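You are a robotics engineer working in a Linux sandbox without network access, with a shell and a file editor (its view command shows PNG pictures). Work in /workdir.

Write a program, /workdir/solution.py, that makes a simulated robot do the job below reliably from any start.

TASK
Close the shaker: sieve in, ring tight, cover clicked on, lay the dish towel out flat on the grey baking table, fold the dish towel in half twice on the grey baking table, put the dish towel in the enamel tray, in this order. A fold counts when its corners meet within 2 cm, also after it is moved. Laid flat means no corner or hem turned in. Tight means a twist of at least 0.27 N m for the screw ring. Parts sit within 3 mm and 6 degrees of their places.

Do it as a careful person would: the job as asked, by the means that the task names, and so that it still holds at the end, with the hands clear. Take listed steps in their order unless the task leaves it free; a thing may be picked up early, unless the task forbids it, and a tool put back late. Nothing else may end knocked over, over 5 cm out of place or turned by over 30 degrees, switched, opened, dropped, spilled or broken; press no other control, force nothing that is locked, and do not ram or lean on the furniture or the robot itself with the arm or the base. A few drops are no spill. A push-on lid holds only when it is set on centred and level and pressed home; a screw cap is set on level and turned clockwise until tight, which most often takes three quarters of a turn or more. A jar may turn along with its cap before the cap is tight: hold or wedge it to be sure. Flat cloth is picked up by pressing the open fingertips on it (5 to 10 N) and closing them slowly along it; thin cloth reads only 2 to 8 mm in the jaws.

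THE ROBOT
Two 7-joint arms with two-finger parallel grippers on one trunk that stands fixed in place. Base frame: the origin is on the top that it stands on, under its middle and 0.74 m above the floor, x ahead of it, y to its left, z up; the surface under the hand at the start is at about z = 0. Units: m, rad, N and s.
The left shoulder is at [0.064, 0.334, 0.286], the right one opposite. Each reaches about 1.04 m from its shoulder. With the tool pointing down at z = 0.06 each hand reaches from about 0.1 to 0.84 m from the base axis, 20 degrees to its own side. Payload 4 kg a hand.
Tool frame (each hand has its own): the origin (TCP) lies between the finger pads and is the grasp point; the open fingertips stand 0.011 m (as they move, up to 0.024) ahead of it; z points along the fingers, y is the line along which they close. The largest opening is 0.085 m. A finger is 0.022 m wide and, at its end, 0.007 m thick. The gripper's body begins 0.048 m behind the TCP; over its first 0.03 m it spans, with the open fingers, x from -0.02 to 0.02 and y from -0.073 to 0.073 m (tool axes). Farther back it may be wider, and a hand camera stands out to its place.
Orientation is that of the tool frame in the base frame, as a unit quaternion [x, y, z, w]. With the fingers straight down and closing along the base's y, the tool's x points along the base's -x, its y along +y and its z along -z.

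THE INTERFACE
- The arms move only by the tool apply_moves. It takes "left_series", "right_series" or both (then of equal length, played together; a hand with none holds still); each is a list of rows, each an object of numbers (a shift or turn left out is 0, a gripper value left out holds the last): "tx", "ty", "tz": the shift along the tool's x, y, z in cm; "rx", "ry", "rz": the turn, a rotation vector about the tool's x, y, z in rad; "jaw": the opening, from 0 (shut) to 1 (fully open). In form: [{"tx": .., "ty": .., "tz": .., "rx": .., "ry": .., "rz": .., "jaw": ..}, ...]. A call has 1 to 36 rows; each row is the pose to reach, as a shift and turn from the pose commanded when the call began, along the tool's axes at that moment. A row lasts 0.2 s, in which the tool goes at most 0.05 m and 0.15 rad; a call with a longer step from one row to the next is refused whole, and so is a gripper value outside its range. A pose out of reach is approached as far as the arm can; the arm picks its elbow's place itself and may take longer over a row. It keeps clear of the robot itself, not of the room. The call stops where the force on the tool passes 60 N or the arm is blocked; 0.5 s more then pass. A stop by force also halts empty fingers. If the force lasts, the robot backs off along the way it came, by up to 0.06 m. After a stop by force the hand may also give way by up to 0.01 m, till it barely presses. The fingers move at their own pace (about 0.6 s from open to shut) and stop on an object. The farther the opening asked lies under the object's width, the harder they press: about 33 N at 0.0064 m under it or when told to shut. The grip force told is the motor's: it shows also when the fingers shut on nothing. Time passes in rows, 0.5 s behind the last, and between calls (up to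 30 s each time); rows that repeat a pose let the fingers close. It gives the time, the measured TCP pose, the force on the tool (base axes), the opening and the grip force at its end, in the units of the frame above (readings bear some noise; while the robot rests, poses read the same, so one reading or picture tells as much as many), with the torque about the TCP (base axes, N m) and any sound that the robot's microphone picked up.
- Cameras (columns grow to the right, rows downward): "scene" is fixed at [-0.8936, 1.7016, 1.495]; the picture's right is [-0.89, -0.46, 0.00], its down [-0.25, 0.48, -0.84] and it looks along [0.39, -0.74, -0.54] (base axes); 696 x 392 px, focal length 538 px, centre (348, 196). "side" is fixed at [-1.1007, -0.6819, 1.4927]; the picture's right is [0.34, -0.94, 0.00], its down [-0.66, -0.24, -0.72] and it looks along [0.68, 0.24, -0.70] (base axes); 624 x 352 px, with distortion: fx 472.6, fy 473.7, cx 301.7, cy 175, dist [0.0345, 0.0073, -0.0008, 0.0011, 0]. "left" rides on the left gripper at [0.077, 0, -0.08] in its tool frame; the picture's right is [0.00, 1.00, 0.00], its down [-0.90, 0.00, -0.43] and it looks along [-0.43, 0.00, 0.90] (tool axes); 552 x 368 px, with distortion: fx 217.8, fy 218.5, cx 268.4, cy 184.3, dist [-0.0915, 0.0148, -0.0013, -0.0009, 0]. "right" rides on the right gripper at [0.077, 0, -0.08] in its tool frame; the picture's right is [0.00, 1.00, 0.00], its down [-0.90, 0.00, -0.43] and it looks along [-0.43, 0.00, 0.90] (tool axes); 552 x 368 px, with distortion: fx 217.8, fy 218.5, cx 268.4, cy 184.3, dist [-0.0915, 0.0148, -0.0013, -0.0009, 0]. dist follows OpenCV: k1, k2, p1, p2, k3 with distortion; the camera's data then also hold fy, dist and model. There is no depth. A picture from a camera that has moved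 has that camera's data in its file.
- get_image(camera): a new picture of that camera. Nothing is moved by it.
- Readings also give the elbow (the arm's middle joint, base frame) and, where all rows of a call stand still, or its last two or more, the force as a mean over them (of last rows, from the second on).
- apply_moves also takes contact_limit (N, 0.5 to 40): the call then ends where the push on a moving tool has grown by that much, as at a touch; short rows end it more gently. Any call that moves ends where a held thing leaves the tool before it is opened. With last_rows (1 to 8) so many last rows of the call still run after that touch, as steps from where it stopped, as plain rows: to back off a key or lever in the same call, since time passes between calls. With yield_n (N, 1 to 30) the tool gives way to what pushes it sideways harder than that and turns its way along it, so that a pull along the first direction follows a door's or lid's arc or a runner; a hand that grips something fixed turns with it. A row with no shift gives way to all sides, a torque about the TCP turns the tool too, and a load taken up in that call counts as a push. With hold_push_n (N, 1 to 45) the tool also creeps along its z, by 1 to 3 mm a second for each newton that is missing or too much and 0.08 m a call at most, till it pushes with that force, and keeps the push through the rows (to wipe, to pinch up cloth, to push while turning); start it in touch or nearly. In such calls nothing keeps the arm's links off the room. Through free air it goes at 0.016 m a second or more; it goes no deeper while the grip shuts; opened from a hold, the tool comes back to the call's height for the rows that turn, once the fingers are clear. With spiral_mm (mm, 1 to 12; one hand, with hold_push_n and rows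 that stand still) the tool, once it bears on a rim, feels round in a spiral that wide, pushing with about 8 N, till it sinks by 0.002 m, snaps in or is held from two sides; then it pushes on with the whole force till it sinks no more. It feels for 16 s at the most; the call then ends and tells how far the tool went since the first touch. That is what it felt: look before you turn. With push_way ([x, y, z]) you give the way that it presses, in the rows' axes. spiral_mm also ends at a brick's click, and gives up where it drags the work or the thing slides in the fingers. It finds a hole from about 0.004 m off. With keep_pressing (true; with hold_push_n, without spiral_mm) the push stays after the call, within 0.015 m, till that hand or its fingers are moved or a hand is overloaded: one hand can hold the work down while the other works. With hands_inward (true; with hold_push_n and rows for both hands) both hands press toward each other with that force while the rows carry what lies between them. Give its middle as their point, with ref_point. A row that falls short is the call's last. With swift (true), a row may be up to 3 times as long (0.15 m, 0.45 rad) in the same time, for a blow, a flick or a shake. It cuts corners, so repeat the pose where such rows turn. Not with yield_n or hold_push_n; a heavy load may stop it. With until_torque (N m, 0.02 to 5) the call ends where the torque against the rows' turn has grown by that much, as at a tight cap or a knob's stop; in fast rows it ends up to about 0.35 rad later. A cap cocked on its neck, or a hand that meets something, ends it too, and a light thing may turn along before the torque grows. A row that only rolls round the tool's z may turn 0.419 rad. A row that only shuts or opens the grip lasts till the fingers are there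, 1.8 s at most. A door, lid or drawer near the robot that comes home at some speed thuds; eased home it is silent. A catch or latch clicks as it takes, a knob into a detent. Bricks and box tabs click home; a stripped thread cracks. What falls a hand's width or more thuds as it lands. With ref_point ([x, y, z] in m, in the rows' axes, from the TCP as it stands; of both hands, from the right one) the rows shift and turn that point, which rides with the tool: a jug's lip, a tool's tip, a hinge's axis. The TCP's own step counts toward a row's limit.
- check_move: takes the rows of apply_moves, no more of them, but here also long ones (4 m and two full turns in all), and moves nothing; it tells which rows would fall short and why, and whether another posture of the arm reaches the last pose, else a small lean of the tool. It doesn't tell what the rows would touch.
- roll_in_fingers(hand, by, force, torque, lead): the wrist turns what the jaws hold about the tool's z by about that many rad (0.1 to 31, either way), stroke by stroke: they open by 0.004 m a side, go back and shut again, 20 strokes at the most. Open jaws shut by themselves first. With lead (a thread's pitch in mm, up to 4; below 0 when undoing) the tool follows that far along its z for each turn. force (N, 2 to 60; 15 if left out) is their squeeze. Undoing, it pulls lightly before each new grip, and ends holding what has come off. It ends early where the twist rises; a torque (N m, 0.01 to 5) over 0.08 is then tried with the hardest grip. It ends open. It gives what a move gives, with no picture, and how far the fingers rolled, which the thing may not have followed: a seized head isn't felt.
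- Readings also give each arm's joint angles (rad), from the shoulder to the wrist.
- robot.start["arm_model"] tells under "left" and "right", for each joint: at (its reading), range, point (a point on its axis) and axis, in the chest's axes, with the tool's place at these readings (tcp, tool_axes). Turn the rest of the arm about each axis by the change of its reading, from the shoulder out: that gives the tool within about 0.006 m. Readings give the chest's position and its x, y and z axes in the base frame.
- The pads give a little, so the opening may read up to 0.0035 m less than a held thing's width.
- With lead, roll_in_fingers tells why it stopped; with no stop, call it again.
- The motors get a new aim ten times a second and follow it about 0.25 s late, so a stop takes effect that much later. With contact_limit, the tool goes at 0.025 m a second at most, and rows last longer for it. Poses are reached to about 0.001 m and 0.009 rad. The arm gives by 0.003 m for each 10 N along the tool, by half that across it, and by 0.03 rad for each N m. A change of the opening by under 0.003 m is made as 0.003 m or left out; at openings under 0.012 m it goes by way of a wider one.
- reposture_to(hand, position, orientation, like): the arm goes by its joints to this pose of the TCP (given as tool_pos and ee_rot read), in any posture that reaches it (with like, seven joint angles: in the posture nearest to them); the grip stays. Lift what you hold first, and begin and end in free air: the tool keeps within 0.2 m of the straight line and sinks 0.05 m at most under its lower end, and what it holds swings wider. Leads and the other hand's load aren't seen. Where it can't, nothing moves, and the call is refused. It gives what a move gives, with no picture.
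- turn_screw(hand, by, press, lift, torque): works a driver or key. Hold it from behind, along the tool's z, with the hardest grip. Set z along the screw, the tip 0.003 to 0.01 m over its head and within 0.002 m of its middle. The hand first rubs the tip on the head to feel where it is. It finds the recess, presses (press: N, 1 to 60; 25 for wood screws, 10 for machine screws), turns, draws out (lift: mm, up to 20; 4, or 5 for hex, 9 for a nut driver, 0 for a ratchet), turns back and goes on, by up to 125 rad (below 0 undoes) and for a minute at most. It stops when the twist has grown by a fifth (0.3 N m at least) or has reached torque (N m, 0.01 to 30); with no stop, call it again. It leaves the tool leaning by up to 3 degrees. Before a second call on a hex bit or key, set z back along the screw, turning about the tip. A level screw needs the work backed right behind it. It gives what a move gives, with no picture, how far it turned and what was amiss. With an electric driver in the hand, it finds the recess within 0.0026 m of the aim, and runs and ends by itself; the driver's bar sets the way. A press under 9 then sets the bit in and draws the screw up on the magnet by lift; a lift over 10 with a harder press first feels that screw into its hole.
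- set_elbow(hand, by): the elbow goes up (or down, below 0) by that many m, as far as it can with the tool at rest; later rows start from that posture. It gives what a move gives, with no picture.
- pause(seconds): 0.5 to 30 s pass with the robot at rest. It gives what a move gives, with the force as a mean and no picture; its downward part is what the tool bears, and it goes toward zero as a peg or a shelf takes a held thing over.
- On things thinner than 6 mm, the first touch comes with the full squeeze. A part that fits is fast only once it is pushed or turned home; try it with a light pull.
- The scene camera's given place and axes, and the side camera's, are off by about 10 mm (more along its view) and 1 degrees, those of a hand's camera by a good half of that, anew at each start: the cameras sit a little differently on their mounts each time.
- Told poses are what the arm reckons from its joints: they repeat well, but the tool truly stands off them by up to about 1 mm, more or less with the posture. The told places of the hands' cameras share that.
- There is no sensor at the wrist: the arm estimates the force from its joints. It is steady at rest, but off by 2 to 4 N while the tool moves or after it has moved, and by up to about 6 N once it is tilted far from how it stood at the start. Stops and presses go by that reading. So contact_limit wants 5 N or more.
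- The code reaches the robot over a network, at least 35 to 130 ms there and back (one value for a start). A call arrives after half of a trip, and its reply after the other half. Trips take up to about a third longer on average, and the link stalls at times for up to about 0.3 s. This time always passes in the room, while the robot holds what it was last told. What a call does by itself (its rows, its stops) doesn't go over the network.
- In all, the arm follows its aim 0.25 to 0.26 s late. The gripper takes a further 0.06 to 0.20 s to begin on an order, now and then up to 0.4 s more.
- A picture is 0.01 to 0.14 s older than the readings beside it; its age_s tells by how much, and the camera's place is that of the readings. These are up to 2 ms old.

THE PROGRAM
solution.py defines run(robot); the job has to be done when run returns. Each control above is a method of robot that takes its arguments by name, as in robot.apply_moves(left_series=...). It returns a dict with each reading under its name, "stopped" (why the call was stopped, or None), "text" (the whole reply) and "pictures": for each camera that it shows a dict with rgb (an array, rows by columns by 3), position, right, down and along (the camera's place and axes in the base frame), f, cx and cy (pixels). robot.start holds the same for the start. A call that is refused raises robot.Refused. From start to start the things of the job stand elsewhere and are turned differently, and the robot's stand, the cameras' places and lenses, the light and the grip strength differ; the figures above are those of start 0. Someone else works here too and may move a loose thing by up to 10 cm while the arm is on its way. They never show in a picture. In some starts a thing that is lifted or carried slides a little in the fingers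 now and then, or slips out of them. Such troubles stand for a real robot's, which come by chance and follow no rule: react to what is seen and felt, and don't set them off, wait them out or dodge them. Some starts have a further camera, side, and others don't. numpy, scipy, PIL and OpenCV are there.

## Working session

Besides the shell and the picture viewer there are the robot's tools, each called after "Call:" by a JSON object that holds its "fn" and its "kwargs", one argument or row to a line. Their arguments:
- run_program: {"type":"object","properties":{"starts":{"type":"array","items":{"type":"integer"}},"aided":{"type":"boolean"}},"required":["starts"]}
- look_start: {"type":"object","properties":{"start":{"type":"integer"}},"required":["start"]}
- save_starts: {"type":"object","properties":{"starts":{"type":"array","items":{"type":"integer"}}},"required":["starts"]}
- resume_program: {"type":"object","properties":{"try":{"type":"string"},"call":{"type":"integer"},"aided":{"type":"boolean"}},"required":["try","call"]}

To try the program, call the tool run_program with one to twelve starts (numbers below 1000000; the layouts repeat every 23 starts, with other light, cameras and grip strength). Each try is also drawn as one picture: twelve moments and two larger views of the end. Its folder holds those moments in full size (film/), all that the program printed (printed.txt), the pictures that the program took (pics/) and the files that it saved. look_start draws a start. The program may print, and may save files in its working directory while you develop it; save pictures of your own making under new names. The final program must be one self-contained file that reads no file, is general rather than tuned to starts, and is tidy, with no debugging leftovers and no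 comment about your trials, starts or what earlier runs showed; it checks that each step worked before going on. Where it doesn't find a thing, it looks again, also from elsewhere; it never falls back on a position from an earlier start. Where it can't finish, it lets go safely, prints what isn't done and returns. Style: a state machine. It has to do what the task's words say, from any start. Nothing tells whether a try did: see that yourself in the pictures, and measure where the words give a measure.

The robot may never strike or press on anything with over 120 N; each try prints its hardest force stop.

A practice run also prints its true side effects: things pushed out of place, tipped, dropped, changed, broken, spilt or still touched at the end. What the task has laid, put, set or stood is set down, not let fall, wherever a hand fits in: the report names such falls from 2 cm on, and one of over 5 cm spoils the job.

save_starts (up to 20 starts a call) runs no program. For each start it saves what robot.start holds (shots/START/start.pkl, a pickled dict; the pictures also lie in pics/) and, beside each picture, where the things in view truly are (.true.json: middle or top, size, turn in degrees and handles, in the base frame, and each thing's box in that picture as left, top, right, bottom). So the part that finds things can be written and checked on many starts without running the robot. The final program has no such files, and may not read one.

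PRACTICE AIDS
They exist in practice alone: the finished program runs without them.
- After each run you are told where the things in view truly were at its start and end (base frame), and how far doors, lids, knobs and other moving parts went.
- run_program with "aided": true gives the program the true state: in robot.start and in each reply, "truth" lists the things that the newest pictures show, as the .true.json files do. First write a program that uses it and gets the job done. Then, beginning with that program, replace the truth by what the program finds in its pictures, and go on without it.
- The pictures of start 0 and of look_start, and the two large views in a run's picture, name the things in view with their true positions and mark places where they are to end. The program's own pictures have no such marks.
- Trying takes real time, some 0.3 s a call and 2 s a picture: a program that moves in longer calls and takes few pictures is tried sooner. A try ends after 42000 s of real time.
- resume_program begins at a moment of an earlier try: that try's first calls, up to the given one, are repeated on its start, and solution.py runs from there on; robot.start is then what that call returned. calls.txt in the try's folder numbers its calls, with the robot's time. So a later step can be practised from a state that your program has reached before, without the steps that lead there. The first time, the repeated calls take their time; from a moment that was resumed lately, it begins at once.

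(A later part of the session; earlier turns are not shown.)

```bash
cd /workdir; cat src/f_towel.py
```

```text
# ---------------------------------------------------------------- handling the towel

THINNEST = 0.0013               # jaws that read less have only nipped the hem
FOUR_LAYERS = 0.0026            # the least that they read with the towel doubled twice
BLUNTEST = 0.0095               # a corner that lacks more of a right angle is turned in


def touching(point, axes, width, clearance, out):
    """Where the TCP stands when the pads are just over a point near an edge of the cloth; `out` leads off the cloth.

    A pitched hand touches with one corner of each pad, which has to be on the cloth as well as the pad's middle.
    """
    raised = axes[:, 0] * np.clip(0.11 * axes[2, 0], -0.011, 0.011)
    share = np.clip(0.5 - 0.7 * unit(raised) @ out, 0, 1)
    return at_height(point, clearance) - axes[:, 2] * tip_ahead(width) + raised * (share, share, 1)


def holding(point, axes, width=None):
    """The pose in which the shut fingertips are at a point."""
    return to(point - axes[:, 2] * tip_ahead(0), axes, width)


def leaning(way, angle):
    """The turn that leans a hand's wrist toward a level direction."""
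    return turned(np.cross(Z, way) * angle)


def trailing(depth, run):
    """Steps (along, up) that lay hanging cloth down such that its hem is drawn along from the first touch."""
    lying = np.array([length for length in (1e-4, 0.012, 0.03, 0.06, 0.1, 0.15, 0.2) if length < 0.7 * depth])
    pull, hanging = 0.4 * lying, depth - lying
    drawn = (run - depth) * 0.8 * np.minimum(0.3 + lying / 0.02, 1)
    return [*zip(drawn + lying + pull * np.arcsinh(hanging / pull), np.hypot(hanging, pull) - pull), (run, 0.013)]


def outward(corners):
    """The ways in which the corners of a polygon point."""
    sides = unit(np.roll(corners, -1, axis=0) - corners)
    return unit(np.roll(sides, 1, axis=0) - sides)


def off_wall(position):
    """The nearest place in which a hand can turn freely."""
    return np.minimum(position, (0.6, 1, 1))


def yaw_of(axes):
    return heading(axes[:, 1]) - PI / 2


def wrist_roll(hand, position, yaw):
    """About how far the last joint of a hand that points down is from the middle of its range."""
    return wrapped(yaw - PI - heading(position - SHOULDER[hand]))


def pinch_axes(hand, point, way, turn=0.0):
    """A hand's axes for a pinch that closes along `way` as nearly as reach allows and can then make that turn."""
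    offset, pitch = np.mgrid[-1.5:1.51:0.05, -0.6:0.61:0.025].reshape(2, -1)
    easy = heading(point - SHOULDER[hand]) + PI + 0.4 * SIDE[hand] - turn / 2
    yaw = easy + wrapped(heading(way) + PI / 2 + offset - easy, PI)
    wrist = norm((point - SHOULDER[hand])[:2] + 0.31 * (np.sin(pitch) * [np.cos(yaw), np.sin(yaw)]).T)
    centres, radii = hand_spheres(-Z * tip_ahead(0), np.eye(3), 0.04)
    wallward = -np.c_[np.cos(yaw) * np.cos(pitch), np.sin(yaw), np.cos(yaw) * np.sin(pitch)]
    body = point[0] + (wallward @ centres.T + radii - 0.07 * centres[:, 2])[:, -10:].max(axis=1)
    trouble = np.abs(wrist - np.clip(wrist, 0.275, 0.7)) + np.maximum(body + 0.016 - WALL_X, 0)
    best = np.argmin(offset ** 2 + pitch ** 2 + 100 * trouble)
    return down(yaw[best], pitch[best])


def corner_keys(spots):
    """Given a point and the way out at a corner for each hand: key poses by the fingertips' inset and height."""
    axes = {h: pinch_axes(h, *spots[h]) for h in spots}

    def key(inset, height, lean=0.0, width=None):
        tilted = {h: leaning(out, lean) @ axes[h] for h, (_, out) in spots.items()}
        return {h: to(touching(point - out * inset, tilted[h], 0, height, out), tilted[h], width)
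                for h, (point, out) in spots.items()}

    return key


class Towel:
    """What all work on the towel shares: looking at it, pinching it up and letting it go."""

    MIDDLE = vec(0.48, 0, 0)    # of the free part of the table in front of both arms
    SURVEY = {h: to((0.49, 0.18 * SIDE[h], 0.28), inward(h, 0), OPEN) for h in HANDS}
    ASIDE = {h: to((0.47, 0.45 * SIDE[h], 0.25), inward(h, 0.6), OPEN) for h in HANDS}

    def __init__(self, arms, eyes, board, red_things):
        self.arms, self.eyes, self.board = arms, eyes, board
        self.red_things = red_things    # outlines of what must not be taken for the towel

    def take_posture(self):
        self.arms.go({h: to(at_height(self.arms.place(h), 0.28), width=OPEN) for h in HANDS})
        for hand in sorted(HANDS, key=lambda h: SIDE[h] * self.arms.place(h)[1]):   # the one more in the way goes first
            self.arms.reposture(hand, *self.SURVEY[hand][:2])

    def approach(self, key):
        """Move empty hands through free air; each wrist turns away from the wall, and the way that it can go."""
        arms, keys = self.arms, [{}, {}, {}]
        for hand, (goal, axes, width) in key.items():
            start, now = arms.place(hand), arms.axes(hand)
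            turn = (wrist_roll(hand, goal, yaw_of(axes)) - wrist_roll(hand, start, yaw_of(now))
                    + heading(goal - SHOULDER[hand]) - heading(start - SHOULDER[hand]))
            if start[0] > 0.6:
                keys[0][hand] = to(off_wall(start))
            if abs(turn) > 2.8:
                keys[1][hand] = to(off_wall(at_height((start + goal) / 2, max(start[2], goal[2]))),
                                   down(yaw_of(now) + turn / 2), width)
            keys[2][hand] = to(off_wall(goal), axes, width)
        for part in keys + [key] * any(goal[0] > 0.6 for goal, _, _ in key.values()):
            if part:
                arms.leave(part)

    def outline(self, *hands, centre=MIDDLE, reach=(0.25, 0.38), height=0.002):
        outline = Outline(Plan([self.eyes.look(h) for h in hands], centre, reach, self.red_things, height))
        draw(self.arms, outline)  # DEV
        return outline

    def survey(self, height=0.002):
        """Look down on the working area with both cameras; a flipped wrist or a drifted elbow is set right."""
        with contextlib.suppress(Failed):
            self.approach(self.SURVEY)
        for hand, (position, axes, _) in self.SURVEY.items():
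            joints = self.arms.reading[hand + '_joint angles']
            if joints[5] < 0 or abs(joints[2]) > 1.1 or norm(self.arms.place(hand) - position) > 0.01:
                self.arms.reposture(hand, position, axes)
        return self.outline(*HANDS, height=height)

    def find(self):
        """Points of the towel, wherever it lies."""
        stations = [('right', (0.36, -0.22, 0.24), down(1.1 * PI)), *[(h, *self.SURVEY[h][:2]) for h in HANDS],
                    ('right', (0.42, -0.6, 0.28), down(0.8 * PI, 0.1)), ('left', (0.38, 0.3, 0.28), down(PI))]
        for hand, position, axes in stations:
            points = red_patch(self.eyes.look_from(hand, vec(*position), axes), self.red_things)
            if points is not None:
                return points
        raise Failed('the towel was not found')

    def clear(self, tip):
        """Whether the fingers have room round a tip."""
        return self.board.beyond(tip.place)[0] > 0.04 and tip.place[0] < WALL_X - 0.03

    def holds(self, hand):
        return 0.0006 < self.arms.width(hand) < 0.02

    def check_hold(self, *hands):
        for hand in hands:
            if not self.holds(hand):
                raise Failed(f'the {hand} hand does not hold the towel')

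    def pinch(self, spots, width, push=7, clearance=0.004, step=0.0, until=0.0):
        """Pinch the cloth up from the table; spots gives a point, the hand's axes and the way out for each hand.

        Where the outer finger stands beside the cloth, the hand tilts so that it is lower by `step`.
        """
        arms, widths = self.arms, [width] * 3 + list(np.arange(width - 0.01, max(until + 0.004, 0.012), -0.01)) + [until]

        def tilted(hand, opening):
            _, axes, out = spots[hand]
            return leaning(out, math.asin(step / (max(opening, 0.016) + 0.004))) @ axes

        def pose(hand, opening):
            shift = (tilted(hand, width) - tilted(hand, opening))[:, 2] * 0.02
            return goals[hand] + shift, tilted(hand, opening), opening

        goals = {h: touching(spots[h][0], tilted(h, width), width, clearance, spots[h][2]) for h in spots}
        self.approach({h: to(goals[h] + Z * 0.06, tilted(h, width), width) for h in spots})
        arms.leave({h: to(goals[h]) for h in spots})
        rows = {h + '_series': arms.series(h, [pose(h, w) for w in widths]) for h in spots}
        arms.call('apply_moves', **rows, hold_push_n=push)
        snap(self.eyes, 'shut', list(spots))  # DEV

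    def release(self, *hands, width=0.04):
        """Open these hands where they are and lift them off the cloth."""
        self.arms.leave({**{h: to(width=width) for h in hands}, 'rows': 2})
        self.arms.leave({h: to(self.arms.place(h) + Z * 0.06) for h in hands})

    def check_layers(self, thinnest, thickest):
        """Let go again unless the jaws' openings show the right number of layers; thinnest is given for each hand."""
        for hand, least in thinnest.items():
            width = self.arms.width(hand)
            if not least < width < thickest:
                self.release(*thinnest, width=0.05)
                raise Failed(f'the {hand} fingers did not get the right layers ({1000 * width:.1f} mm)')

    def let_go(self):
        """Lay down in the working area what the hands still hold, and open them."""
        arms, held = self.arms, [h for h in HANDS if self.holds(h)]
        arms.leave({h: to(at_height(arms.place(h), max(arms.place(h)[2], 0.09)), None, 0 if h in held else 0.04) for h in HANDS})
        if len(held) == 1:
            self.approach({OTHER[held[0]]: self.ASIDE[OTHER[held[0]]]})
            arms.travel(held[0], vec(0.47, 0.28 * SIDE[held[0]], 0.12), inward(held[0], 0))
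        if held:
            shift = X * (0.47 - np.mean([arms.place(h)[0] for h in held]))
            arms.leave({h: to(at_height(arms.place(h) + shift, 0.09)) for h in held})
            arms.leave({h: to(at_height(arms.place(h), 0.04)) for h in held})
            self.release(*held)


class Spreading(Towel):
    """Untangles the towel and lays it out flat, with its long sides across in front of the robot."""

    NEAR, FAR = 0.28, 0.7       # between which the towel is laid

    def pinch_tips(self, tips, turns, inset=0.012, width=0.046):
        """Pinch up tips of the towel, such that the hands can make these turns afterwards."""
        points = {h: tip.place - tip.out * inset for h, tip in tips.items()}
        self.pinch({h: (points[h], pinch_axes(h, points[h], tip.out, turns[h]), tip.out) for h, tip in tips.items()},
                   width, step=0.0012)
        self.arms.leave({h: to(self.arms.place(h) + Z * 0.025) for h in tips})

    def take(self, hand, tip):
        """Grip the towel at a tip, or farther in if the hand stays empty."""
        for inset, width in ((0.011, 0.042), (0.022, 0.07)):
            self.pinch_tips({hand: tip}, {hand: 0}, inset, width)
            if THINNEST < self.arms.width(hand) < 0.012:
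                return
            self.release(hand)
        raise Failed('the towel could not be pinched up')

    def take_first(self):
        """Grip the towel by the tip that sticks out farthest; tells with which hand."""
        points = self.find()
        centre = np.median(points, axis=0)
        hand = 'left' if centre[1] > 0.05 else 'right'
        end = points[np.argmax(norm(points - centre) - 2 * np.maximum(0.2 - points[:, 0], 0))]
        axes = pinch_axes(hand, end, np.cross(Z, end - SHOULDER[hand]))
        self.approach({hand: holding(at_height(end, 0.13), axes, OPEN), OTHER[hand]: self.ASIDE[OTHER[hand]]})
        outline = self.outline(hand, centre=end, reach=(0.2, 0.2))
        tips = [tip for tip in outline.tips() if norm(tip.place - end) < 0.07 and self.clear(tip)]
        if not tips:
            raise Failed('the towel shows no tip')
        tip = max(tips, key=lambda tip: norm(tip.place - centre) - 0.1 * tip.angle)
        say('first', hand, end, tip.place, tip.out, tip.angle)  # DEV
        self.take(hand, tip)
        return hand

    def drag(self, hand):
        """Let the towel hang from one hand and draw it out across the table; gives its outline."""
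        arms, other = self.arms, OTHER[hand]

        def pose(y, z, pitch):
            return {hand: to((0.47, SIDE[hand] * y, z), inward(hand, pitch), 0)}

        self.approach({other: self.ASIDE[other]})
        arms.go({hand: to(off_wall(at_height(arms.place(hand), 0.15)))}, pose(0.05, 0.48, 1.1), pose(-0.2, 0.61, 1.42),
                pose(-0.28, 0.61, 1.42), soft=3)
        snap(self.eyes, 'hang', [other])  # DEV
        arms.go(pose(-0.17, 0.55, 1.35), pose(0.1, 0.29, 1.0), {**pose(0.34, 0.06, 0.6), other: self.SURVEY[other]},
                pose(0.4, 0.04, 0.6), soft=3)
        self.check_hold(hand)
        return self.outline(other)

    def untangle(self, tips=()):
        """Hand over hand until two opposite corners are held, then lay the towel out by them."""
        arms, tip = self.arms, min(tips, key=lambda tip: tip.angle, default=None)
        if tip is None:
            hand = self.take_first()
        else:
            hand = 'left' if tip.place[1] > 0 else 'right'
            self.approach({OTHER[hand]: self.ASIDE[OTHER[hand]]})
            self.take(hand, tip)
        for least in (0.55, 0.44, 0.44, 0):
            tips, other = self.drag(hand).tips(), OTHER[hand]
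            if not tips:
                raise Failed("the towel's tail is not in view")
            tail = max(tips, key=lambda tip: norm(tip.place - arms.place(hand)))
            length = norm((tail.place - arms.place(hand))[:2])
            say('tail', tail.place, tail.angle, 'length', length)  # DEV
            self.take(other, tail)
            if length > least:
                return self.lay_out({h: inward(h, 0) for h in HANDS}, 1, 0.28, 0.28)
            self.release(hand)
            hand = other

    def spread(self, ends, centre):
        """Lift the towel by the ends of a long hem and lay it out with the other side up."""
        tips = dict(zip(HANDS, sorted(ends, key=lambda end: -end.place[1])))
        way = np.sign(np.cross(centre - tips['right'].place, tips['left'].place - tips['right'].place)[2])
        turns = {h: wrapped(heading(vec(-way, -SIDE[h])) - heading(tips[h].out)) for h in HANDS}
        say('spread', way, turns)  # DEV
        self.pinch_tips(tips, turns)
        self.check_layers(dict.fromkeys(HANDS, THINNEST), 0.005)
        yaws = {h: yaw_of(self.arms.axes(h)) + turns[h] for h in HANDS}
        self.lay_out({h: down(yaws[h] + wrapped(-way * SIDE[h] * PI / 4 - yaws[h], PI)) for h in HANDS}, way, 0.26, 0.32)

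    def lay_out(self, upright, way, widest, depth):
        """Let the towel hang between the hands, `depth` long, and lay it down along x, this way."""
        arms, start = self.arms, self.NEAR if way > 0 else self.FAR
        half = min(widest, norm((arms.place('left') - arms.place('right'))[:2]) / 2 - 0.01)
< truncated lines 294-297 >
...nterp(x, (0.3, 0.6, 0.7), (-0.15, 0.2 + 0.4 * z, 0.35 + 1.1 * z)))
            return {h: holding(vec(x, SIDE[h] * (half + aside), z), lean @ leaning(Y * SIDE[h], 0.5) @ upright[h], width)
                    for h in HANDS}

        arms.go({h: to(off_wall(at_height(arms.place(h), 0.1))) for h in HANDS}, both(0.2, 0.28), both(0.08, 0.37), both(0, 0.37), soft=3)
        self.check_hold(*HANDS)
        arms.go(both(0, 0.37, widest - half), step=0.003, contact_limit=6)
        half = np.subtract(*[arms.place(h) + arms.axes(h)[:, 2] * tip_ahead(0) for h in HANDS])[1] / 2 - 0.003
        snap(self.eyes, 'taut', ['left'])  # DEV
        run = depth + 0.04
        arms.go(both(0, depth + 0.015), *[both(*step) for step in trailing(depth, run)], soft=3)
        self.check_hold(*HANDS)
        snap(self.eyes, 'laid')  # DEV
        arms.go({**both(run, 0.016, 0, 0.03), 'rows': 2})
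        arms.leave(both(run, 0.07, 0.02, None))

    def in_place(self, corners):
        """Whether the towel lies such that both hands can work on it."""
        return (unit(corners[1] - corners[0])[1] > 0.97 and abs(corners[:, 1].mean()) < 0.06
                and self.NEAR < corners[:, 0].min() and corners[:, 0].max() < self.FAR - 0.007)

    def square_up(self, corners):
        """Take the skew out of the weave: press on the ends of the shorter diagonal and draw them apart."""
        arms, (left, right) = self.arms, corners[[1, 3] if skew(corners) > 0 else [2, 0]]
        key = corner_keys({'left': (left, unit(left - right)), 'right': (right, unit(right - left))})
        pulls = np.clip(np.arange(-3, 8) / 5, 0, 1) * (0.0032 + 0.36 * abs(skew(corners)))
        self.approach(key(0.05, 0.05, width=0))
        arms.leave(key(0.05, 0.003))
        arms.call('apply_moves', hold_push_n=14, **{h + '_series': arms.series(h, [key(0.05 - pull, 0.003)[h] for pull in pulls]) for h in HANDS})
        arms.leave({h: to(arms.place(h) + Z * 0.05) for h in HANDS})

    def size_up(self, spots):
        """Look at corners from over the towel and from straight above: a tip that stands up shifts between the views."""
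        key, sights = corner_keys(spots), {h: [] for h in spots}
        for move, inset in ((self.approach, 0.125), (self.arms.leave, 0.008)):
            move(key(inset, 0.04, width=0.06))
            for hand, (corner, out) in spots.items():
                view = self.eyes.look(hand)
                reach, blunt = nose(*cloth_near(view, corner, out, self.red_things))
                sights[hand].append((reach, blunt, (corner + out * reach - view.place) @ out / view.place[2]))
        found = {}
        for hand, (corner, out) in spots.items():
            (reach, own_reach), (_, blunt), slants = np.transpose(sights[hand])
            height = (reach - own_reach) / (slants[0] - slants[1])
            found[hand] = Corner(corner + out * own_reach, height, blunt, max(blunt, -own_reach - 0.004))
            say('CORNER', hand, mm(corner[:2]), 'reach', mm([reach, own_reach]), 'lack', round(blunt * 1000, 1), 'height', mm(height), 'true', nearest_corner(self.arms, corner, out))  # DEV
        return found

    def bend_back(self, corners, outs):
        """Grip standing tips clear of the table and bend them the other way by peeling them back.

        A tip that is gripped double would be creased anew, and is let go instead.
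        """
        arms, slight = self.arms, {h: corner.blunt < BLUNTEST for h, corner in corners.items()}
        spots = {h: (c.tip - outs[h] * np.clip(c.height, 0.004, 0.005 if slight[h] else 0.02), outs[h]) for h, c in corners.items()}
        key = corner_keys(spots)
        arms.leave(key(0, 0.003, width=0.055))
        arms.leave({**key(0, 0.003, width=0), 'rows': 3})
        held = [h for h in spots if self.holds(h) and arms.width(h) < (0.00155 if slight[h] else 0.00175)]
        say('BEND', {h: arms.width(h) for h in spots})  # DEV
        if held:
            key = corner_keys({h: spots[h] for h in held})
            with contextlib.suppress(Parted):
                arms.go(key(0.005, 0.02), key(0.04, 0.04, 0.15), key(0.075, 0.02, 0.3), key(0.08, 0.005, 0.3), {'rows': 2},
                        key(0.05, 0.035), key(0.004, 0.014), step=0.02)
        self.release(*spots, width=0.035)

    def wipe(self, hand, spot, missing):
        """Wipe a corner outward, which opens it if it lies turned over on top, and press it down."""
        key, start = corner_keys({hand: spot}), 0.045 + 2 * min(missing, 0.06)
        say('WIPE', hand)  # DEV
        self.approach(key(start, 0.05, width=0))
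        for step in (key(start, 0.0045), {**key(0.008, 0.004), 'rows': 6}, {**key(0.008, -0.001), 'rows': 2}, key(0.008, 0.05)):
            self.arms.leave(step)

    def smooth(self, spots, missing, tallest, most):
        """Work on two corners, one for each hand, while they stand too tall or lack more than `most`, and get better."""
        seen, flaw, wiped = {}, dict.fromkeys(spots, 1.0), set()
        to_wipe = {h: missing[h] for h in spots if missing[h] > 0.025}
        while spots:
            for hand, lack in to_wipe.items():
                self.wipe(hand, spots[hand], lack)
                wiped.add(hand)
            seen.update(self.size_up(spots))
            flawed = {h: seen[h] for h in spots if seen[h].lack > most or seen[h].height > tallest[h]}
            before, flaw = flaw, {h: c.lack + c.height for h, c in flawed.items()}
            to_bend = {h: c for h, c in flawed.items()
                       if c.lack < 0.03 and (c.blunt > most or c.height > 0.005) and flaw[h] < before[h] - 0.003}
            to_wipe = {h: c.lack for h, c in flawed.items()
                       if h not in {*to_bend, *wiped} and c.lack > most and (c.blunt < most or c.height > 0.004)}
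            if to_bend:
                self.bend_back(to_bend, {h: spots[h][1] for h in to_bend})
            spots = {h: spots[h] for h in {**to_bend, **to_wipe}}
        return seen


class Folding(Towel):
    """Folds the towel by lifting it along a middle line and laying it down again, and draws it into the tray."""

    OVER_TRAY = [to(position, down(yaw * PI), OPEN)
                 for position, yaw in (((0.2, -0.63, 0.31), 0.8), ((0.36, -0.6, 0.33), 1), ((0.2, -0.74, 0.3), 0.6))]

    def grip_line(self, ends, insets, axes, width, clearance, thinnest, until=0.0):
        """Pinch the towel up across a line, near both its ends; the jaws are pressed down `until` that opening.

        The right hand's jaws have to read more than `thinnest`.
        """
        arms, outs = self.arms, {h: unit(ends[h] - ends[OTHER[h]]) for h in HANDS}
        spots = {h: (ends[h] - outs[h] * inset, axes[h], outs[h]) for h, inset in zip(HANDS, insets)}
        say('LINE', mm(ends['left']), mm(ends['right']))  # DEV
        self.pinch(spots, width, 10, clearance, until=until)
        clear_of_cloth = {h: to(arms.place(h) + Z * 0.0065) for h in HANDS}
        with contextlib.suppress(Parted):
            arms.go(clear_of_cloth)     # this mostly takes the push off
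        arms.leave(clear_of_cloth, {'rows': 1}, {**{h: to(width=0) for h in HANDS}, 'rows': 4})
        snap(self.eyes, 'closed')  # DEV
        again = {h: spots[h] for h in HANDS if arms.width(h) < THINNEST}
        if again:
            say('AGAIN', list(again))  # DEV
            self.release(*again)
            self.pinch(again, 0.04, 10, clearance)
        self.check_layers({'left': THINNEST, 'right': thinnest}, 0.009)

    def centred(self, ends, axes, width):
        """The ends of the upper layer's middle line, from close by.

        At the crease it lies halfway between the edges. At the hems, where the lower layer may stick out, a stripe shows it.
        """
        along = unit(ends['left'] - ends['right'])
        across = np.cross(Z, along)
        self.approach({h: to(ends[h] - along * SIDE[h] * 0.017 + Z * 0.09, axes, width) for h in HANDS})
        (middle, stripe), (other_middle, other_stripe) = (
            Plan([self.eyes.look(h)], ends[h], (0.22, 0.1), self.red_things, 0.004).section(ends[h], across, -along * SIDE[h]) for h in HANDS)
        say('CENTRED', mm(list(ends.values())), np.round(vec(middle, stripe, other_middle, other_stripe) * 1000, 1))  # DEV
        return {'left': ends['left'] + across * middle, 'right': ends['right'] + across * (other_stripe + middle - stripe)}

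    def fold(self, axes, depth, drag, end, turn, way, leans, lowest):
        """Lift the gripped line, turn it, and lay the towel down along `way`, dragging it, till the line is at `end`."""
        arms, run = self.arms, depth + drag
        held = {h: arms.place(h) + arms.axes(h)[:, 2] * tip_ahead(0) for h in HANDS}
        middle, start = sum(held.values()) / 2, end - way * run

        def both(place, z, share, turn=turn, width=0, back=0.0):
            spin, tilts = turned(Z * turn), {h: leaning(way, lean * share) for h, lean in zip(HANDS, leans)}
            return {h: holding(at_height(place + spin @ (point - middle), z) + tilts[h][:, 2] * back, tilts[h] @ spin @ axes[h], width)
                    for h, point in held.items()}

        shares = np.linspace(0, 1, 2 + int(abs(turn) / 0.4))
        arms.go(both(middle, depth * 0.8, 0, 0),
                *[both(middle + (start - middle) * u, depth + 0.028, 0.2 * u, turn * u) for u in shares], soft=3)
        self.check_hold(*HANDS)
        snap(self.eyes, 'apex', ['right'])  # DEV
        steps = trailing(depth, run - 0.015) + [(run, lowest)]
        arms.go(*[both(start + way * along, up, np.interp(along / (run - 0.015), (0.3, 1), (0.2, 1))) for along, up in steps], soft=3)
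        self.check_hold(*HANDS)
        snap(self.eyes, 'landed', ['right'])  # DEV
        arms.leave({**both(end, 0.018, 1, width=0.025), 'rows': 2})
        arms.leave(both(end + way * 0.01, 0.02, 0.6, width=None, back=0.06))

    def first_fold(self, outline, corners):
        """The short hems come together; the crease ends up on the left.

        The halves hang askew, one way or the other by which side is up; jaws that close aslant make up for it.
        """
        ends = {'left': outline.middle(*corners[:2]), 'right': outline.middle(*corners[2:])}
        back, far = unit(ends['right'] - ends['left']), ends['left'][0]
        off_the_wall = {'left': np.interp(far, (0.675, 0.7), (0.425, 0.6)), 'right': np.interp(far, (0.675, 0.7), (0.275, 0.55))}
        aslant = turned(Z * -0.2 * outline.face(corners))
        say('FACE', outline.face(corners))  # DEV
        axes = {h: leaning(back, off_the_wall[h]) @ down(heading(back)) for h in HANDS}
        self.grip_line(ends, (0.017, 0.017), {h: aslant @ axes[h] for h in HANDS}, 0.046, 0.003, THINNEST)
        self.fold(axes, LONG / 2 - 0.012, 0.1, vec(0.46, 0.13, 0), -heading(-back), Y, (0.6, 0.6), 0.013)

    def second_fold(self, outline, corners, firmly):
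        """The long hems come together; the new crease ends up on the right.

        The layers nest best if the jaws shut the last bit in the air; pressed down to the end, they grip more surely.
        """
        ends = dict(zip(HANDS, sorted((outline.middle(*corners[:2]), outline.middle(*corners[2:])), key=lambda end: -end[1])))
        yaw, way = heading(ends['left'] - ends['right']), unit(vec(0.1, -1, 0))
        ends = self.centred(ends, down(yaw), 0.052)
        axes = dict.fromkeys(HANDS, down(yaw))
        self.grip_line(ends, (0.017, 0.025), axes, 0.052, 0.006, FOUR_LAYERS, until=0 if firmly else 0.013)
        self.fold(axes, SHORT / 2 - 0.015, 0.13, vec(0.44, -0.09, 0), wrapped(heading(way) - PI / 2 - yaw), way, (0.7, 0.9), 0.009)

    def corner_gap(self, corners):
        """How far apart the towel's own corners lie on the twice folded towel, as seen from close above."""
        index = np.argmax(corners @ (1, 1, 0))
        corner, out, axes = corners[index] + Z * 0.004, outward(corners)[index], inward('left', 0)
        self.approach({'left': to(corner + Z * 0.06 - axes[:, 0] * 0.077, axes, OPEN)})
        gap = stagger(*cloth_near(self.eyes.look('left'), corner, out, self.red_things))
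        say('STAGGER', mm(gap), mm(corner), out)  # DEV
        self.approach(self.SURVEY)
        return gap

    def find_tray(self):
        views = []
        for station in self.OVER_TRAY:
            self.approach({**self.SURVEY, 'right': station})
            views.append(self.eyes.look('right'))
            try:
                return Tray(views)
            except Failed:
                pass
        raise Failed('the tray was not found')

    @staticmethod
    def tow_path(tip, back, tray):
        """The way for the towing fingers, from a curve for the point 0.2 m behind them that the towel turns about."""
        trail = tray.axes @ turned(Z * np.interp(heading(tray.axes[:, 0]), (-0.2, 0), (0.76, 0.65)))[:, 0]
        first, last = tip + back * 0.225, tray.centre - tray.axes @ (0.089, 0.056, 0) + trail * 0.2
        knots = np.array([first, (0.44, -0.33, 0), last + trail * 0.16, last])
        curve = CubicHermiteSpline((0, 1), knots[::3], 3 * np.diff(knots, axis=0)[::2])
        shares = np.linspace(0.12, 1, 10)
        return curve(shares) + 0.2 * unit(curve(shares, 1)), unit(curve(shares, 1))

    def put_away(self, corners, tray):
        """Grip all layers at the corner where the creases meet, and tow the towel over the table into the tray."""
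        arms, index = self.arms, np.argmin(corners @ (1, 1, 0))
        tip, out = corners[index], outward(corners)[index]
        axes = pinch_axes('right', tip, out, 0.3)
        self.pinch({'right': (tip - out * 0.0255, axes, out)}, 0.065, 8, 0.008, step=0.0048)
        self.check_layers({'right': FOUR_LAYERS + 0.0005}, 0.018)
        keys = [holding(at_height(tip - out * 0.01, 0.021), axes, 0)]
        points, ways = self.tow_path(tip, unit(corners[index - 2] - tip), tray)
        for point, way in zip(points, ways):
            aside = (point - SHOULDER['right']) * [1, 1, 0]
            lean = leaning(unit(aside), np.clip((0.29 - norm(aside)) / 0.3, 0, 0.5))
            height = min(np.interp(tray.beyond(point), (0.03, 0.16), (0.09, 0.022)), 0.04 + 0.7 * norm(point - points[-1]))
            keys.append(holding(at_height(point, height), lean @ turned(Z * (heading(way) - heading(out))) @ axes))
        arms.move('right', *keys, to(keys[-1][0] - Z * 0.024), soft=3)
        self.check_hold('right')
        snap(self.eyes, 'towed', ['right'])  # DEV
        self.release('right', width=0.03)

    def lies_in(self, tray):
        """Whether no part of the towel hangs over the tray's rim."""
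        self.approach({'right': self.OVER_TRAY[0]})
        view = self.eyes.look('right')
        outline = Outline(Plan([view], tray.centre, (0.26, 0.26), height=Tray.RIM))
        draw(self.arms, outline)  # DEV
        say('INSIDE', Tray([view]).beyond(outline.points).max(), outline.rectangle(LONG / 2, SHORT / 2, 0.03) is not None)  # DEV
        return Tray([view]).beyond(outline.points).max() < 0.012
```

```bash
cd /workdir; cat src/e_sight.py; sed -n 288,300p src/f_towel.py
```

```text
# ---------------------------------------------------------------- seeing the towel and the tray

LONG, SHORT = 0.49, 0.337       # the towel's sides
CHECK = 0.035                   # from one of its stripes to the next
Tip = collections.namedtuple('Tip', 'place out angle')
Corner = collections.namedtuple('Corner', 'tip height blunt lack')


def disc(radius):
    return cv2.getStructuringElement(cv2.MORPH_ELLIPSE, (2 * radius + 1,) * 2)


def skew(corners):
    """How far a four-sided shape leans: the shift of its second end, toward the robot, against the first."""
    sides = np.roll(corners, -1, axis=0) - corners
    return (sides[0] - sides[2]) @ unit(sides[1] - sides[3]) / 2


def dye(view):
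    """How much of the towel's red each pixel shows; wood and enamel, which are yellow too, show none."""
    return view.redness - np.maximum(view.yellowness, 0) * 0.8


class Plan:
    """Views joined into a map of a level plane, with a pixel to the millimetre (rows along x, columns along y)."""

    def __init__(self, views, centre, reach, solids=(), height=0.002):
        self.origin = vec(centre[0] - reach[0], centre[1] - reach[1], height)
        cells = np.moveaxis(np.mgrid[:int(2000 * reach[0]), :int(2000 * reach[1])], 0, -1)
        points = self.world(cells)
        self.dye, self.level, self.yellow, best = (np.zeros(cells.shape[:2], np.float32) for _ in range(4))
        for view in views:
            coarse = view.project(self.world(np.moveaxis(np.mgrid[1.5:len(cells):4, 1.5:cells.shape[1]:4], 0, -1)))
            pixels = cv2.resize(coarse.astype(np.float32), None, fx=4, fy=4)[:len(cells), :cells.shape[1]]
            pixels = np.pad(pixels, [(0, n - m) for n, m in zip(cells.shape, pixels.shape)], 'edge')
            sharpness = (sample(view.clear(solids, 4), pixels) > 0.99) * (view.place[2] - height) / norm(points - view.place) ** 3
            better = sharpness > best
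            for target, image in ((self.dye, dye(view)), (self.level, view.level), (self.yellow, view.yellowness)):
                target[better] = sample(image, pixels)[better]
            best = np.maximum(best, sharpness)
        self.seen = best > 0

    def world(self, cells):
        return self.origin + np.concatenate([cells * 0.001, np.zeros(np.shape(cells)[:-1] + (1,))], axis=-1)

    def at(self, image, points):
        return sample(image.astype(np.float32), (points - self.origin)[..., 1::-1] * 1000)

    def grain(self, points, way):
        """How well the checks round these points run along and across a direction, from -1 to 1."""
        smooth = cv2.GaussianBlur(self.dye, (0, 0), 1.5)
        slope = (cv2.Sobel(smooth, -1, 0, 1) + 1j * cv2.Sobel(smooth, -1, 1, 0)) * np.exp(-1j * heading(way))
        power = np.abs(slope) ** 2 * cv2.erode(self.seen.astype(np.uint8), disc(5))
        fit, misfit = (self.at(cv2.blur(power * wave(4 * np.angle(slope)), (36, 36)), points) for wave in (np.cos, np.sin))
        return fit / (np.hypot(fit, misfit) + 1e-3)

    def section(self, place, across, inside):
        """Across a strip of the towel that begins at a place: the offsets of its middle and of the nearest pale stripe."""
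        offsets, depths = np.arange(-0.2, 0.2, 0.0005), np.arange(0.008, 0.05, 0.001)
        points = place + offsets[:, None, None] * across + depths[:, None] * inside
        seen = self.at(self.seen, points)
        profile = (self.at(self.dye, points) * seen).sum(axis=1) / np.maximum(seen.sum(axis=1), 1)
        dyed, bell = offsets[profile > 0.12], np.cos(np.clip(offsets / CHECK, -1, 1) * PI / 2) ** 2
        if not len(dyed) or abs(np.ptp(dyed) - SHORT) > 0.03:
            raise Failed("the towel's width is not in view")
        say('WIDTH', mm(dyed[[0, -1]]))  # DEV
        return (dyed[0] + dyed[-1]) / 2, np.angle(-(profile * bell) @ np.exp(2j * PI * offsets / CHECK)) * CHECK / (2 * PI)

    def towel(self):
        """The cells that the towel covers: its checks, with the pale stripes between them closed."""
        dyed = self.dye > np.maximum(0.1, 0.45 * cv2.dilate(self.dye, disc(3)))
        dyed = cv2.morphologyEx(dyed.astype(np.uint8), cv2.MORPH_OPEN, np.ones((3, 3)))
        dyed &= cv2.dilate((self.dye > 0.45).astype(np.uint8), disc(16))
        patches = blobs(cv2.morphologyEx(dyed, cv2.MORPH_CLOSE, disc(9)), 6000)
        if not patches:
            raise Failed('the towel is not in view')
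        return patches[0]


class Outline:
    """The edge of the towel on a plan, as points in order round it."""

    def __init__(self, plan):
        self.plan, self.mask = plan, plan.towel()
        cells = max(cv2.findContours(self.mask.astype(np.uint8), cv2.RETR_EXTERNAL, cv2.CHAIN_APPROX_NONE)[0], key=len)
        self.area, cells = cv2.contourArea(cells) * 1e-6, cells[:, 0, ::-1]
        self.points = plan.world(cells) * [1, 1, 0]
        self.true = cv2.erode(plan.seen.astype(np.uint8), disc(4), borderValue=0)[tuple(cells.T)] > 0
        self.centre = plan.world(np.argwhere(self.mask).mean(axis=0)) * [1, 1, 0]

    def line(self, start, end):
        """The straight piece of edge near a stretch: a point on it, and its direction."""
        along = unit(end - start)
        offsets = self.points[self.true] - start
        near = (0 < offsets @ along) & (offsets @ along < norm(end - start)) & (np.abs(offsets @ np.cross(Z, along)) < 0.02)
        if near.sum() < 25:
            raise Failed("the towel's edge is not in view")
        dx, dy, x, y = cv2.fitLine((offsets[near, :2] * 1000).astype(np.float32), cv2.DIST_L1, 0, 0.01, 0.01).ravel()
        return start + vec(x, y, 0) / 1000, vec(dx, dy, 0) * np.sign(vec(dx, dy, 0) @ along)

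    def corner(self, tip, first, second, stretch):
        """Where the edges that leave a tip in about these directions meet, as judged from a stretch of them."""
        for _ in range(2):
            (p, first), (q, second) = (self.line(tip + way * stretch[0], tip + way * stretch[1]) for way in (first, second))
            if abs(first @ second) > 0.9:
                raise Failed('the towel has no corner there')
            tip = p + first * np.linalg.solve(np.c_[first[:2], -second[:2]], (q - p)[:2])[0]
        return tip

    def tips(self):
        """Where the outline comes to a point: the place, the way it points and its angle."""
        ring, found = gaussian_filter1d(self.points, 3, axis=0, mode='wrap'), []
        back, ahead = (unit(np.roll(ring, shift, axis=0) - ring) for shift in (26, -26))
        angles, out = np.arccos(np.clip((back * ahead).sum(axis=1), -1, 1)), -unit(back + ahead)
        convex = self.plan.at(self.mask, ring - out * 0.01) > self.plan.at(self.mask, ring + out * 0.01)
        angles[~convex | ~minimum_filter1d(self.true, 21, mode='wrap')] = PI
        for i in np.flatnonzero((angles == minimum_filter1d(angles, 51, mode='wrap')) & (angles < 2.5)):
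            found.append(Tip(self.points[i], out[i], angles[i]))
        return found

    def long_hem(self, usable=bool):
        """The two tips that are likeliest to be the ends of an uncovered long hem; None if there are none."""
        found = []
        for first, second in itertools.combinations(filter(usable, self.tips()), 2):
            way, length = second.place - first.place, norm(second.place - first.place)
            if LONG - 0.075 < length < LONG + 0.025:
                line, inside = first.place + np.linspace(0.08, 0.92, 16)[:, None] * way, unit(np.cross(Z, way))
                inside *= np.sign(inside @ (self.centre - first.place))
                straight = self.plan.grain(line + inside * 0.028, way).mean()
                bare = 1 - self.plan.at(self.mask, line - inside * 0.02).mean()
                blunt = sum(max(0, tip.angle - 1.75) for tip in (first, second))
                found.append((straight + 0.5 * bare - blunt - 6 * abs(length - LONG), first, second))
                say('hem', first.place, second.place, 'len %.3f straight %.2f bare %.2f blunt %.2f -> %.2f' % (length, straight, bare, blunt, found[-1][0]))  # DEV
        score, *ends = max(found, key=lambda hem: hem[0], default=[0])
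        return ends if score > 0.25 else None

    def corners(self, stretch):
        """The corners of a four-sided towel, anticlockwise, beginning with a long side that runs toward +y or +x."""
        centre, size, angle = cv2.minAreaRect((self.points[:, :2] * 1000).astype(np.float32))
        along = turned(Z * (math.radians(angle) + PI / 2 * (size[1] > size[0])))[:, 0]
        along *= np.sign(along @ (0.5, 1, 0))
        across = np.cross(Z, along)
        return np.array([self.corner((vec(*centre, 0) + along * a * max(size) / 2 + across * b * min(size) / 2) / 1000,
                                     -along * a, -across * b, stretch) for a, b in ((-1, -1), (1, -1), (1, 1), (-1, 1))])

    def bluntness(self, corners):
        return np.array([norm(self.points - corner).min() for corner in corners])

    def rectangle(self, long, short, slack, stretch=(0.022, 0.11)):
        """The corners, if the towel is a straight-sided rectangle of this size within the slack; else None."""
        try:
            corners = self.corners(stretch)
        except Failed:
            return None
        sides = np.roll(corners, -1, axis=0) - corners
        points = self.points[self.true & (norm(self.points[:, None] - corners).min(axis=1) > 0.05)]
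        bulge = np.abs(np.einsum('psk,sk->ps', points[:, None] - corners, unit(np.cross(Z, sides)))).min(axis=1).max()
        say('RECT', mm(corners[:, :2]), 'sides', mm(norm(sides)), 'bulge', mm(bulge), 'skew', mm(skew(corners)), 'blunt', mm(self.bluntness(corners)))  # DEV
        return corners if max(*np.abs(norm(sides) - (long, short) * 2), bulge, abs(skew(corners)) / 2) < slack else None

    def stripe_phase(self, start, end):
        """Where the stripes lie against the edge between two corners, as a complex number."""
        along, depths, phase = unit(end - start), np.arange(-0.02, 0.1, 0.0005), 0
        edge = start + np.arange(0.04, norm(end - start) - 0.04, 0.001)[:, None] * along
        dyed = self.plan.at(self.plan.dye, edge[:, None] + depths[:, None] * np.cross(Z, along))
        for first in range(0, len(edge) - 70, 35):
            profile = dyed[first:first + 70].mean(axis=0)
            depth = depths - depths[np.argmax(profile > 0.2 * profile[depths > 0.03].mean())]
            phase += (profile * (np.abs(depth - 0.006 - CHECK) < CHECK)) @ np.exp(2j * PI * depth / CHECK)
        return phase

    def face(self, corners):
        """Which side of the flat towel is up, 1 or -1: its checks end differently at opposite hems."""
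        phases = np.array([self.stripe_phase(*side) for side in zip(corners, np.roll(corners, -1, axis=0))])
        return np.sign((phases[:2] * phases[2:].conj()).imag.prod())

    def middle(self, start, end):
        """The point of the edge halfway between two corners."""
        halfway = (start + end) / 2
        point, along = self.line(halfway - unit(end - start) * 0.07, halfway + unit(end - start) * 0.07)
        return point + along * ((halfway - point) @ along)


def cloth_near(view, corner, out, solids):
    """The cloth that a close view shows round a corner: how far each point lies ahead of it along `out`, and aside."""
    ahead, aside = np.mgrid[-0.06:0.03:0.0005, -0.06:0.06:0.0005]
    pixels = view.project(corner + Z * 0.001 + ahead[..., None] * out + aside[..., None] * np.cross(Z, out))
    seen = sample(view.clear(solids), pixels) > 0.99
    near = cv2.dilate((sample(dye(view), pixels) > 0.4).astype(np.uint8), disc(24)) > 0
    warmth = sample(view.redness + view.yellowness, pixels)
    if (seen & ~near).any():
        warmth -= np.median(warmth[seen & ~near])
    cloth = (warmth > np.maximum(0.1, 0.4 * cv2.dilate(warmth, disc(3)))) & near & seen
    cloth = cv2.morphologyEx(cloth.astype(np.uint8), cv2.MORPH_OPEN, disc(2))
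    for patch in blobs(cv2.morphologyEx(cloth, cv2.MORPH_CLOSE, disc(10))):
        return ahead[patch], aside[patch]
    raise Failed("the towel's corner is not in view")


def nose(ahead, aside):
    """How far the cloth reaches out at a corner, and how much it lacks there of filling a right angle."""
    reach = ahead.max()
    end = ahead > reach - 0.016
    return reach, ((ahead + aside)[end].max() + (ahead - aside)[end].max()) / 2 - reach


def stagger(ahead, aside):
    """How far apart the corners of a stack lie: those that stick out farthest toward either side."""
    points = np.c_[ahead, aside][ahead > ahead.max() - 0.03]
    return norm(np.subtract(*[points[np.argmax(points @ (1, slant))] for slant in (-0.42, 0.42)]))


class Tray:
    """The enamel tray, found as a rectangle of its size that is creamier than the table."""

    HALF, RIM = vec(0.155, 0.125), 0.028

    def __init__(self, views):
        plan, cell = Plan(views, (0.2, -0.62), (0.264, 0.3), height=self.RIM), 3
        cream = np.clip((cv2.blur(plan.yellow, (5, 5)) - np.percentile(plan.yellow[plan.seen], 40)) / 0.025 - 1, -1, 1)
        votes = (cream * (plan.seen & ~cv2.dilate((plan.dye > 0.15).astype(np.uint8), disc(12)).astype(bool)))[::cell, ::cell]
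        grid, fits = np.moveaxis(np.mgrid[-80:81, -80:81], 0, -1) * cell * 0.001, []
        for yaw in np.radians(np.arange(-90, 90, 2)):
            beyond = (np.abs(grid @ turned(Z * yaw)[:2, :2]) - self.HALF).max(axis=-1)
            band = (np.clip(-beyond / 0.002, -1, 1) * (np.abs(beyond) < 0.03)).astype(np.float32)
            score = cv2.filter2D(votes, -1, band, borderType=cv2.BORDER_CONSTANT) / np.abs(band).sum()
            fits.append((score.max(), yaw, np.array(np.unravel_index(score.argmax(), score.shape))))
        score, yaw, place = max(fits, key=lambda fit: fit[0])
        self.centre, self.axes = plan.world(place * cell) * [1, 1, 0], turned(Z * yaw)
        say('TRAY', self.centre, round(math.degrees(yaw)), float(score))  # DEV
        if score < 0.45:
            raise Failed('the tray is not in view')

    def beyond(self, points):
        """How far points lie outside the rim (below 0: inside)."""
        return (np.abs((points - self.centre) @ self.axes)[..., :2] - self.HALF).max(axis=-1)


def red_patch(view, solids=()):
    """Where the towel lies as one view shows it, as points of the table; None if it does not show."""
    red = cv2.morphologyEx(((dye(view) > 0.45) * view.clear(solids)).astype(np.uint8), cv2.MORPH_OPEN, np.ones((2, 2)))
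    for patch in blobs(cv2.morphologyEx(red, cv2.MORPH_CLOSE, disc(6)), 300)[:2]:
        points = view.on_plane(pixels_of(patch), 0.02) * [1, 1, 0]
        x, y, _ = np.median(points, axis=0)
        if -0.07 < x < WALL_X and WALL_Y < y < 0.47:
            return points
    return None
        self.lay_out({h: down(yaws[h] + wrapped(-way * SIDE[h] * PI / 4 - yaws[h], PI)) for h in HANDS}, way, 0.26, 0.32)

    def lay_out(self, upright, way, widest, depth):
        """Let the towel hang between the hands, `depth` long, and lay it down along x, this way."""
        arms, start = self.arms, self.NEAR if way > 0 else self.FAR
        half = min(widest, norm((arms.place('left') - arms.place('right'))[:2]) / 2 - 0.01)

        def both(run, z, aside=0.0, width=0):
            x = start + way * run
            lean = leaning(-X, np.interp(x, (0.3, 0.6, 0.7), (-0.15, 0.2 + 0.4 * z, 0.35 + 1.1 * z)))
            return {h: holding(vec(x, SIDE[h] * (half + aside), z), lean @ leaning(Y * SIDE[h], 0.5) @ upright[h], width)
                    for h in HANDS}
```

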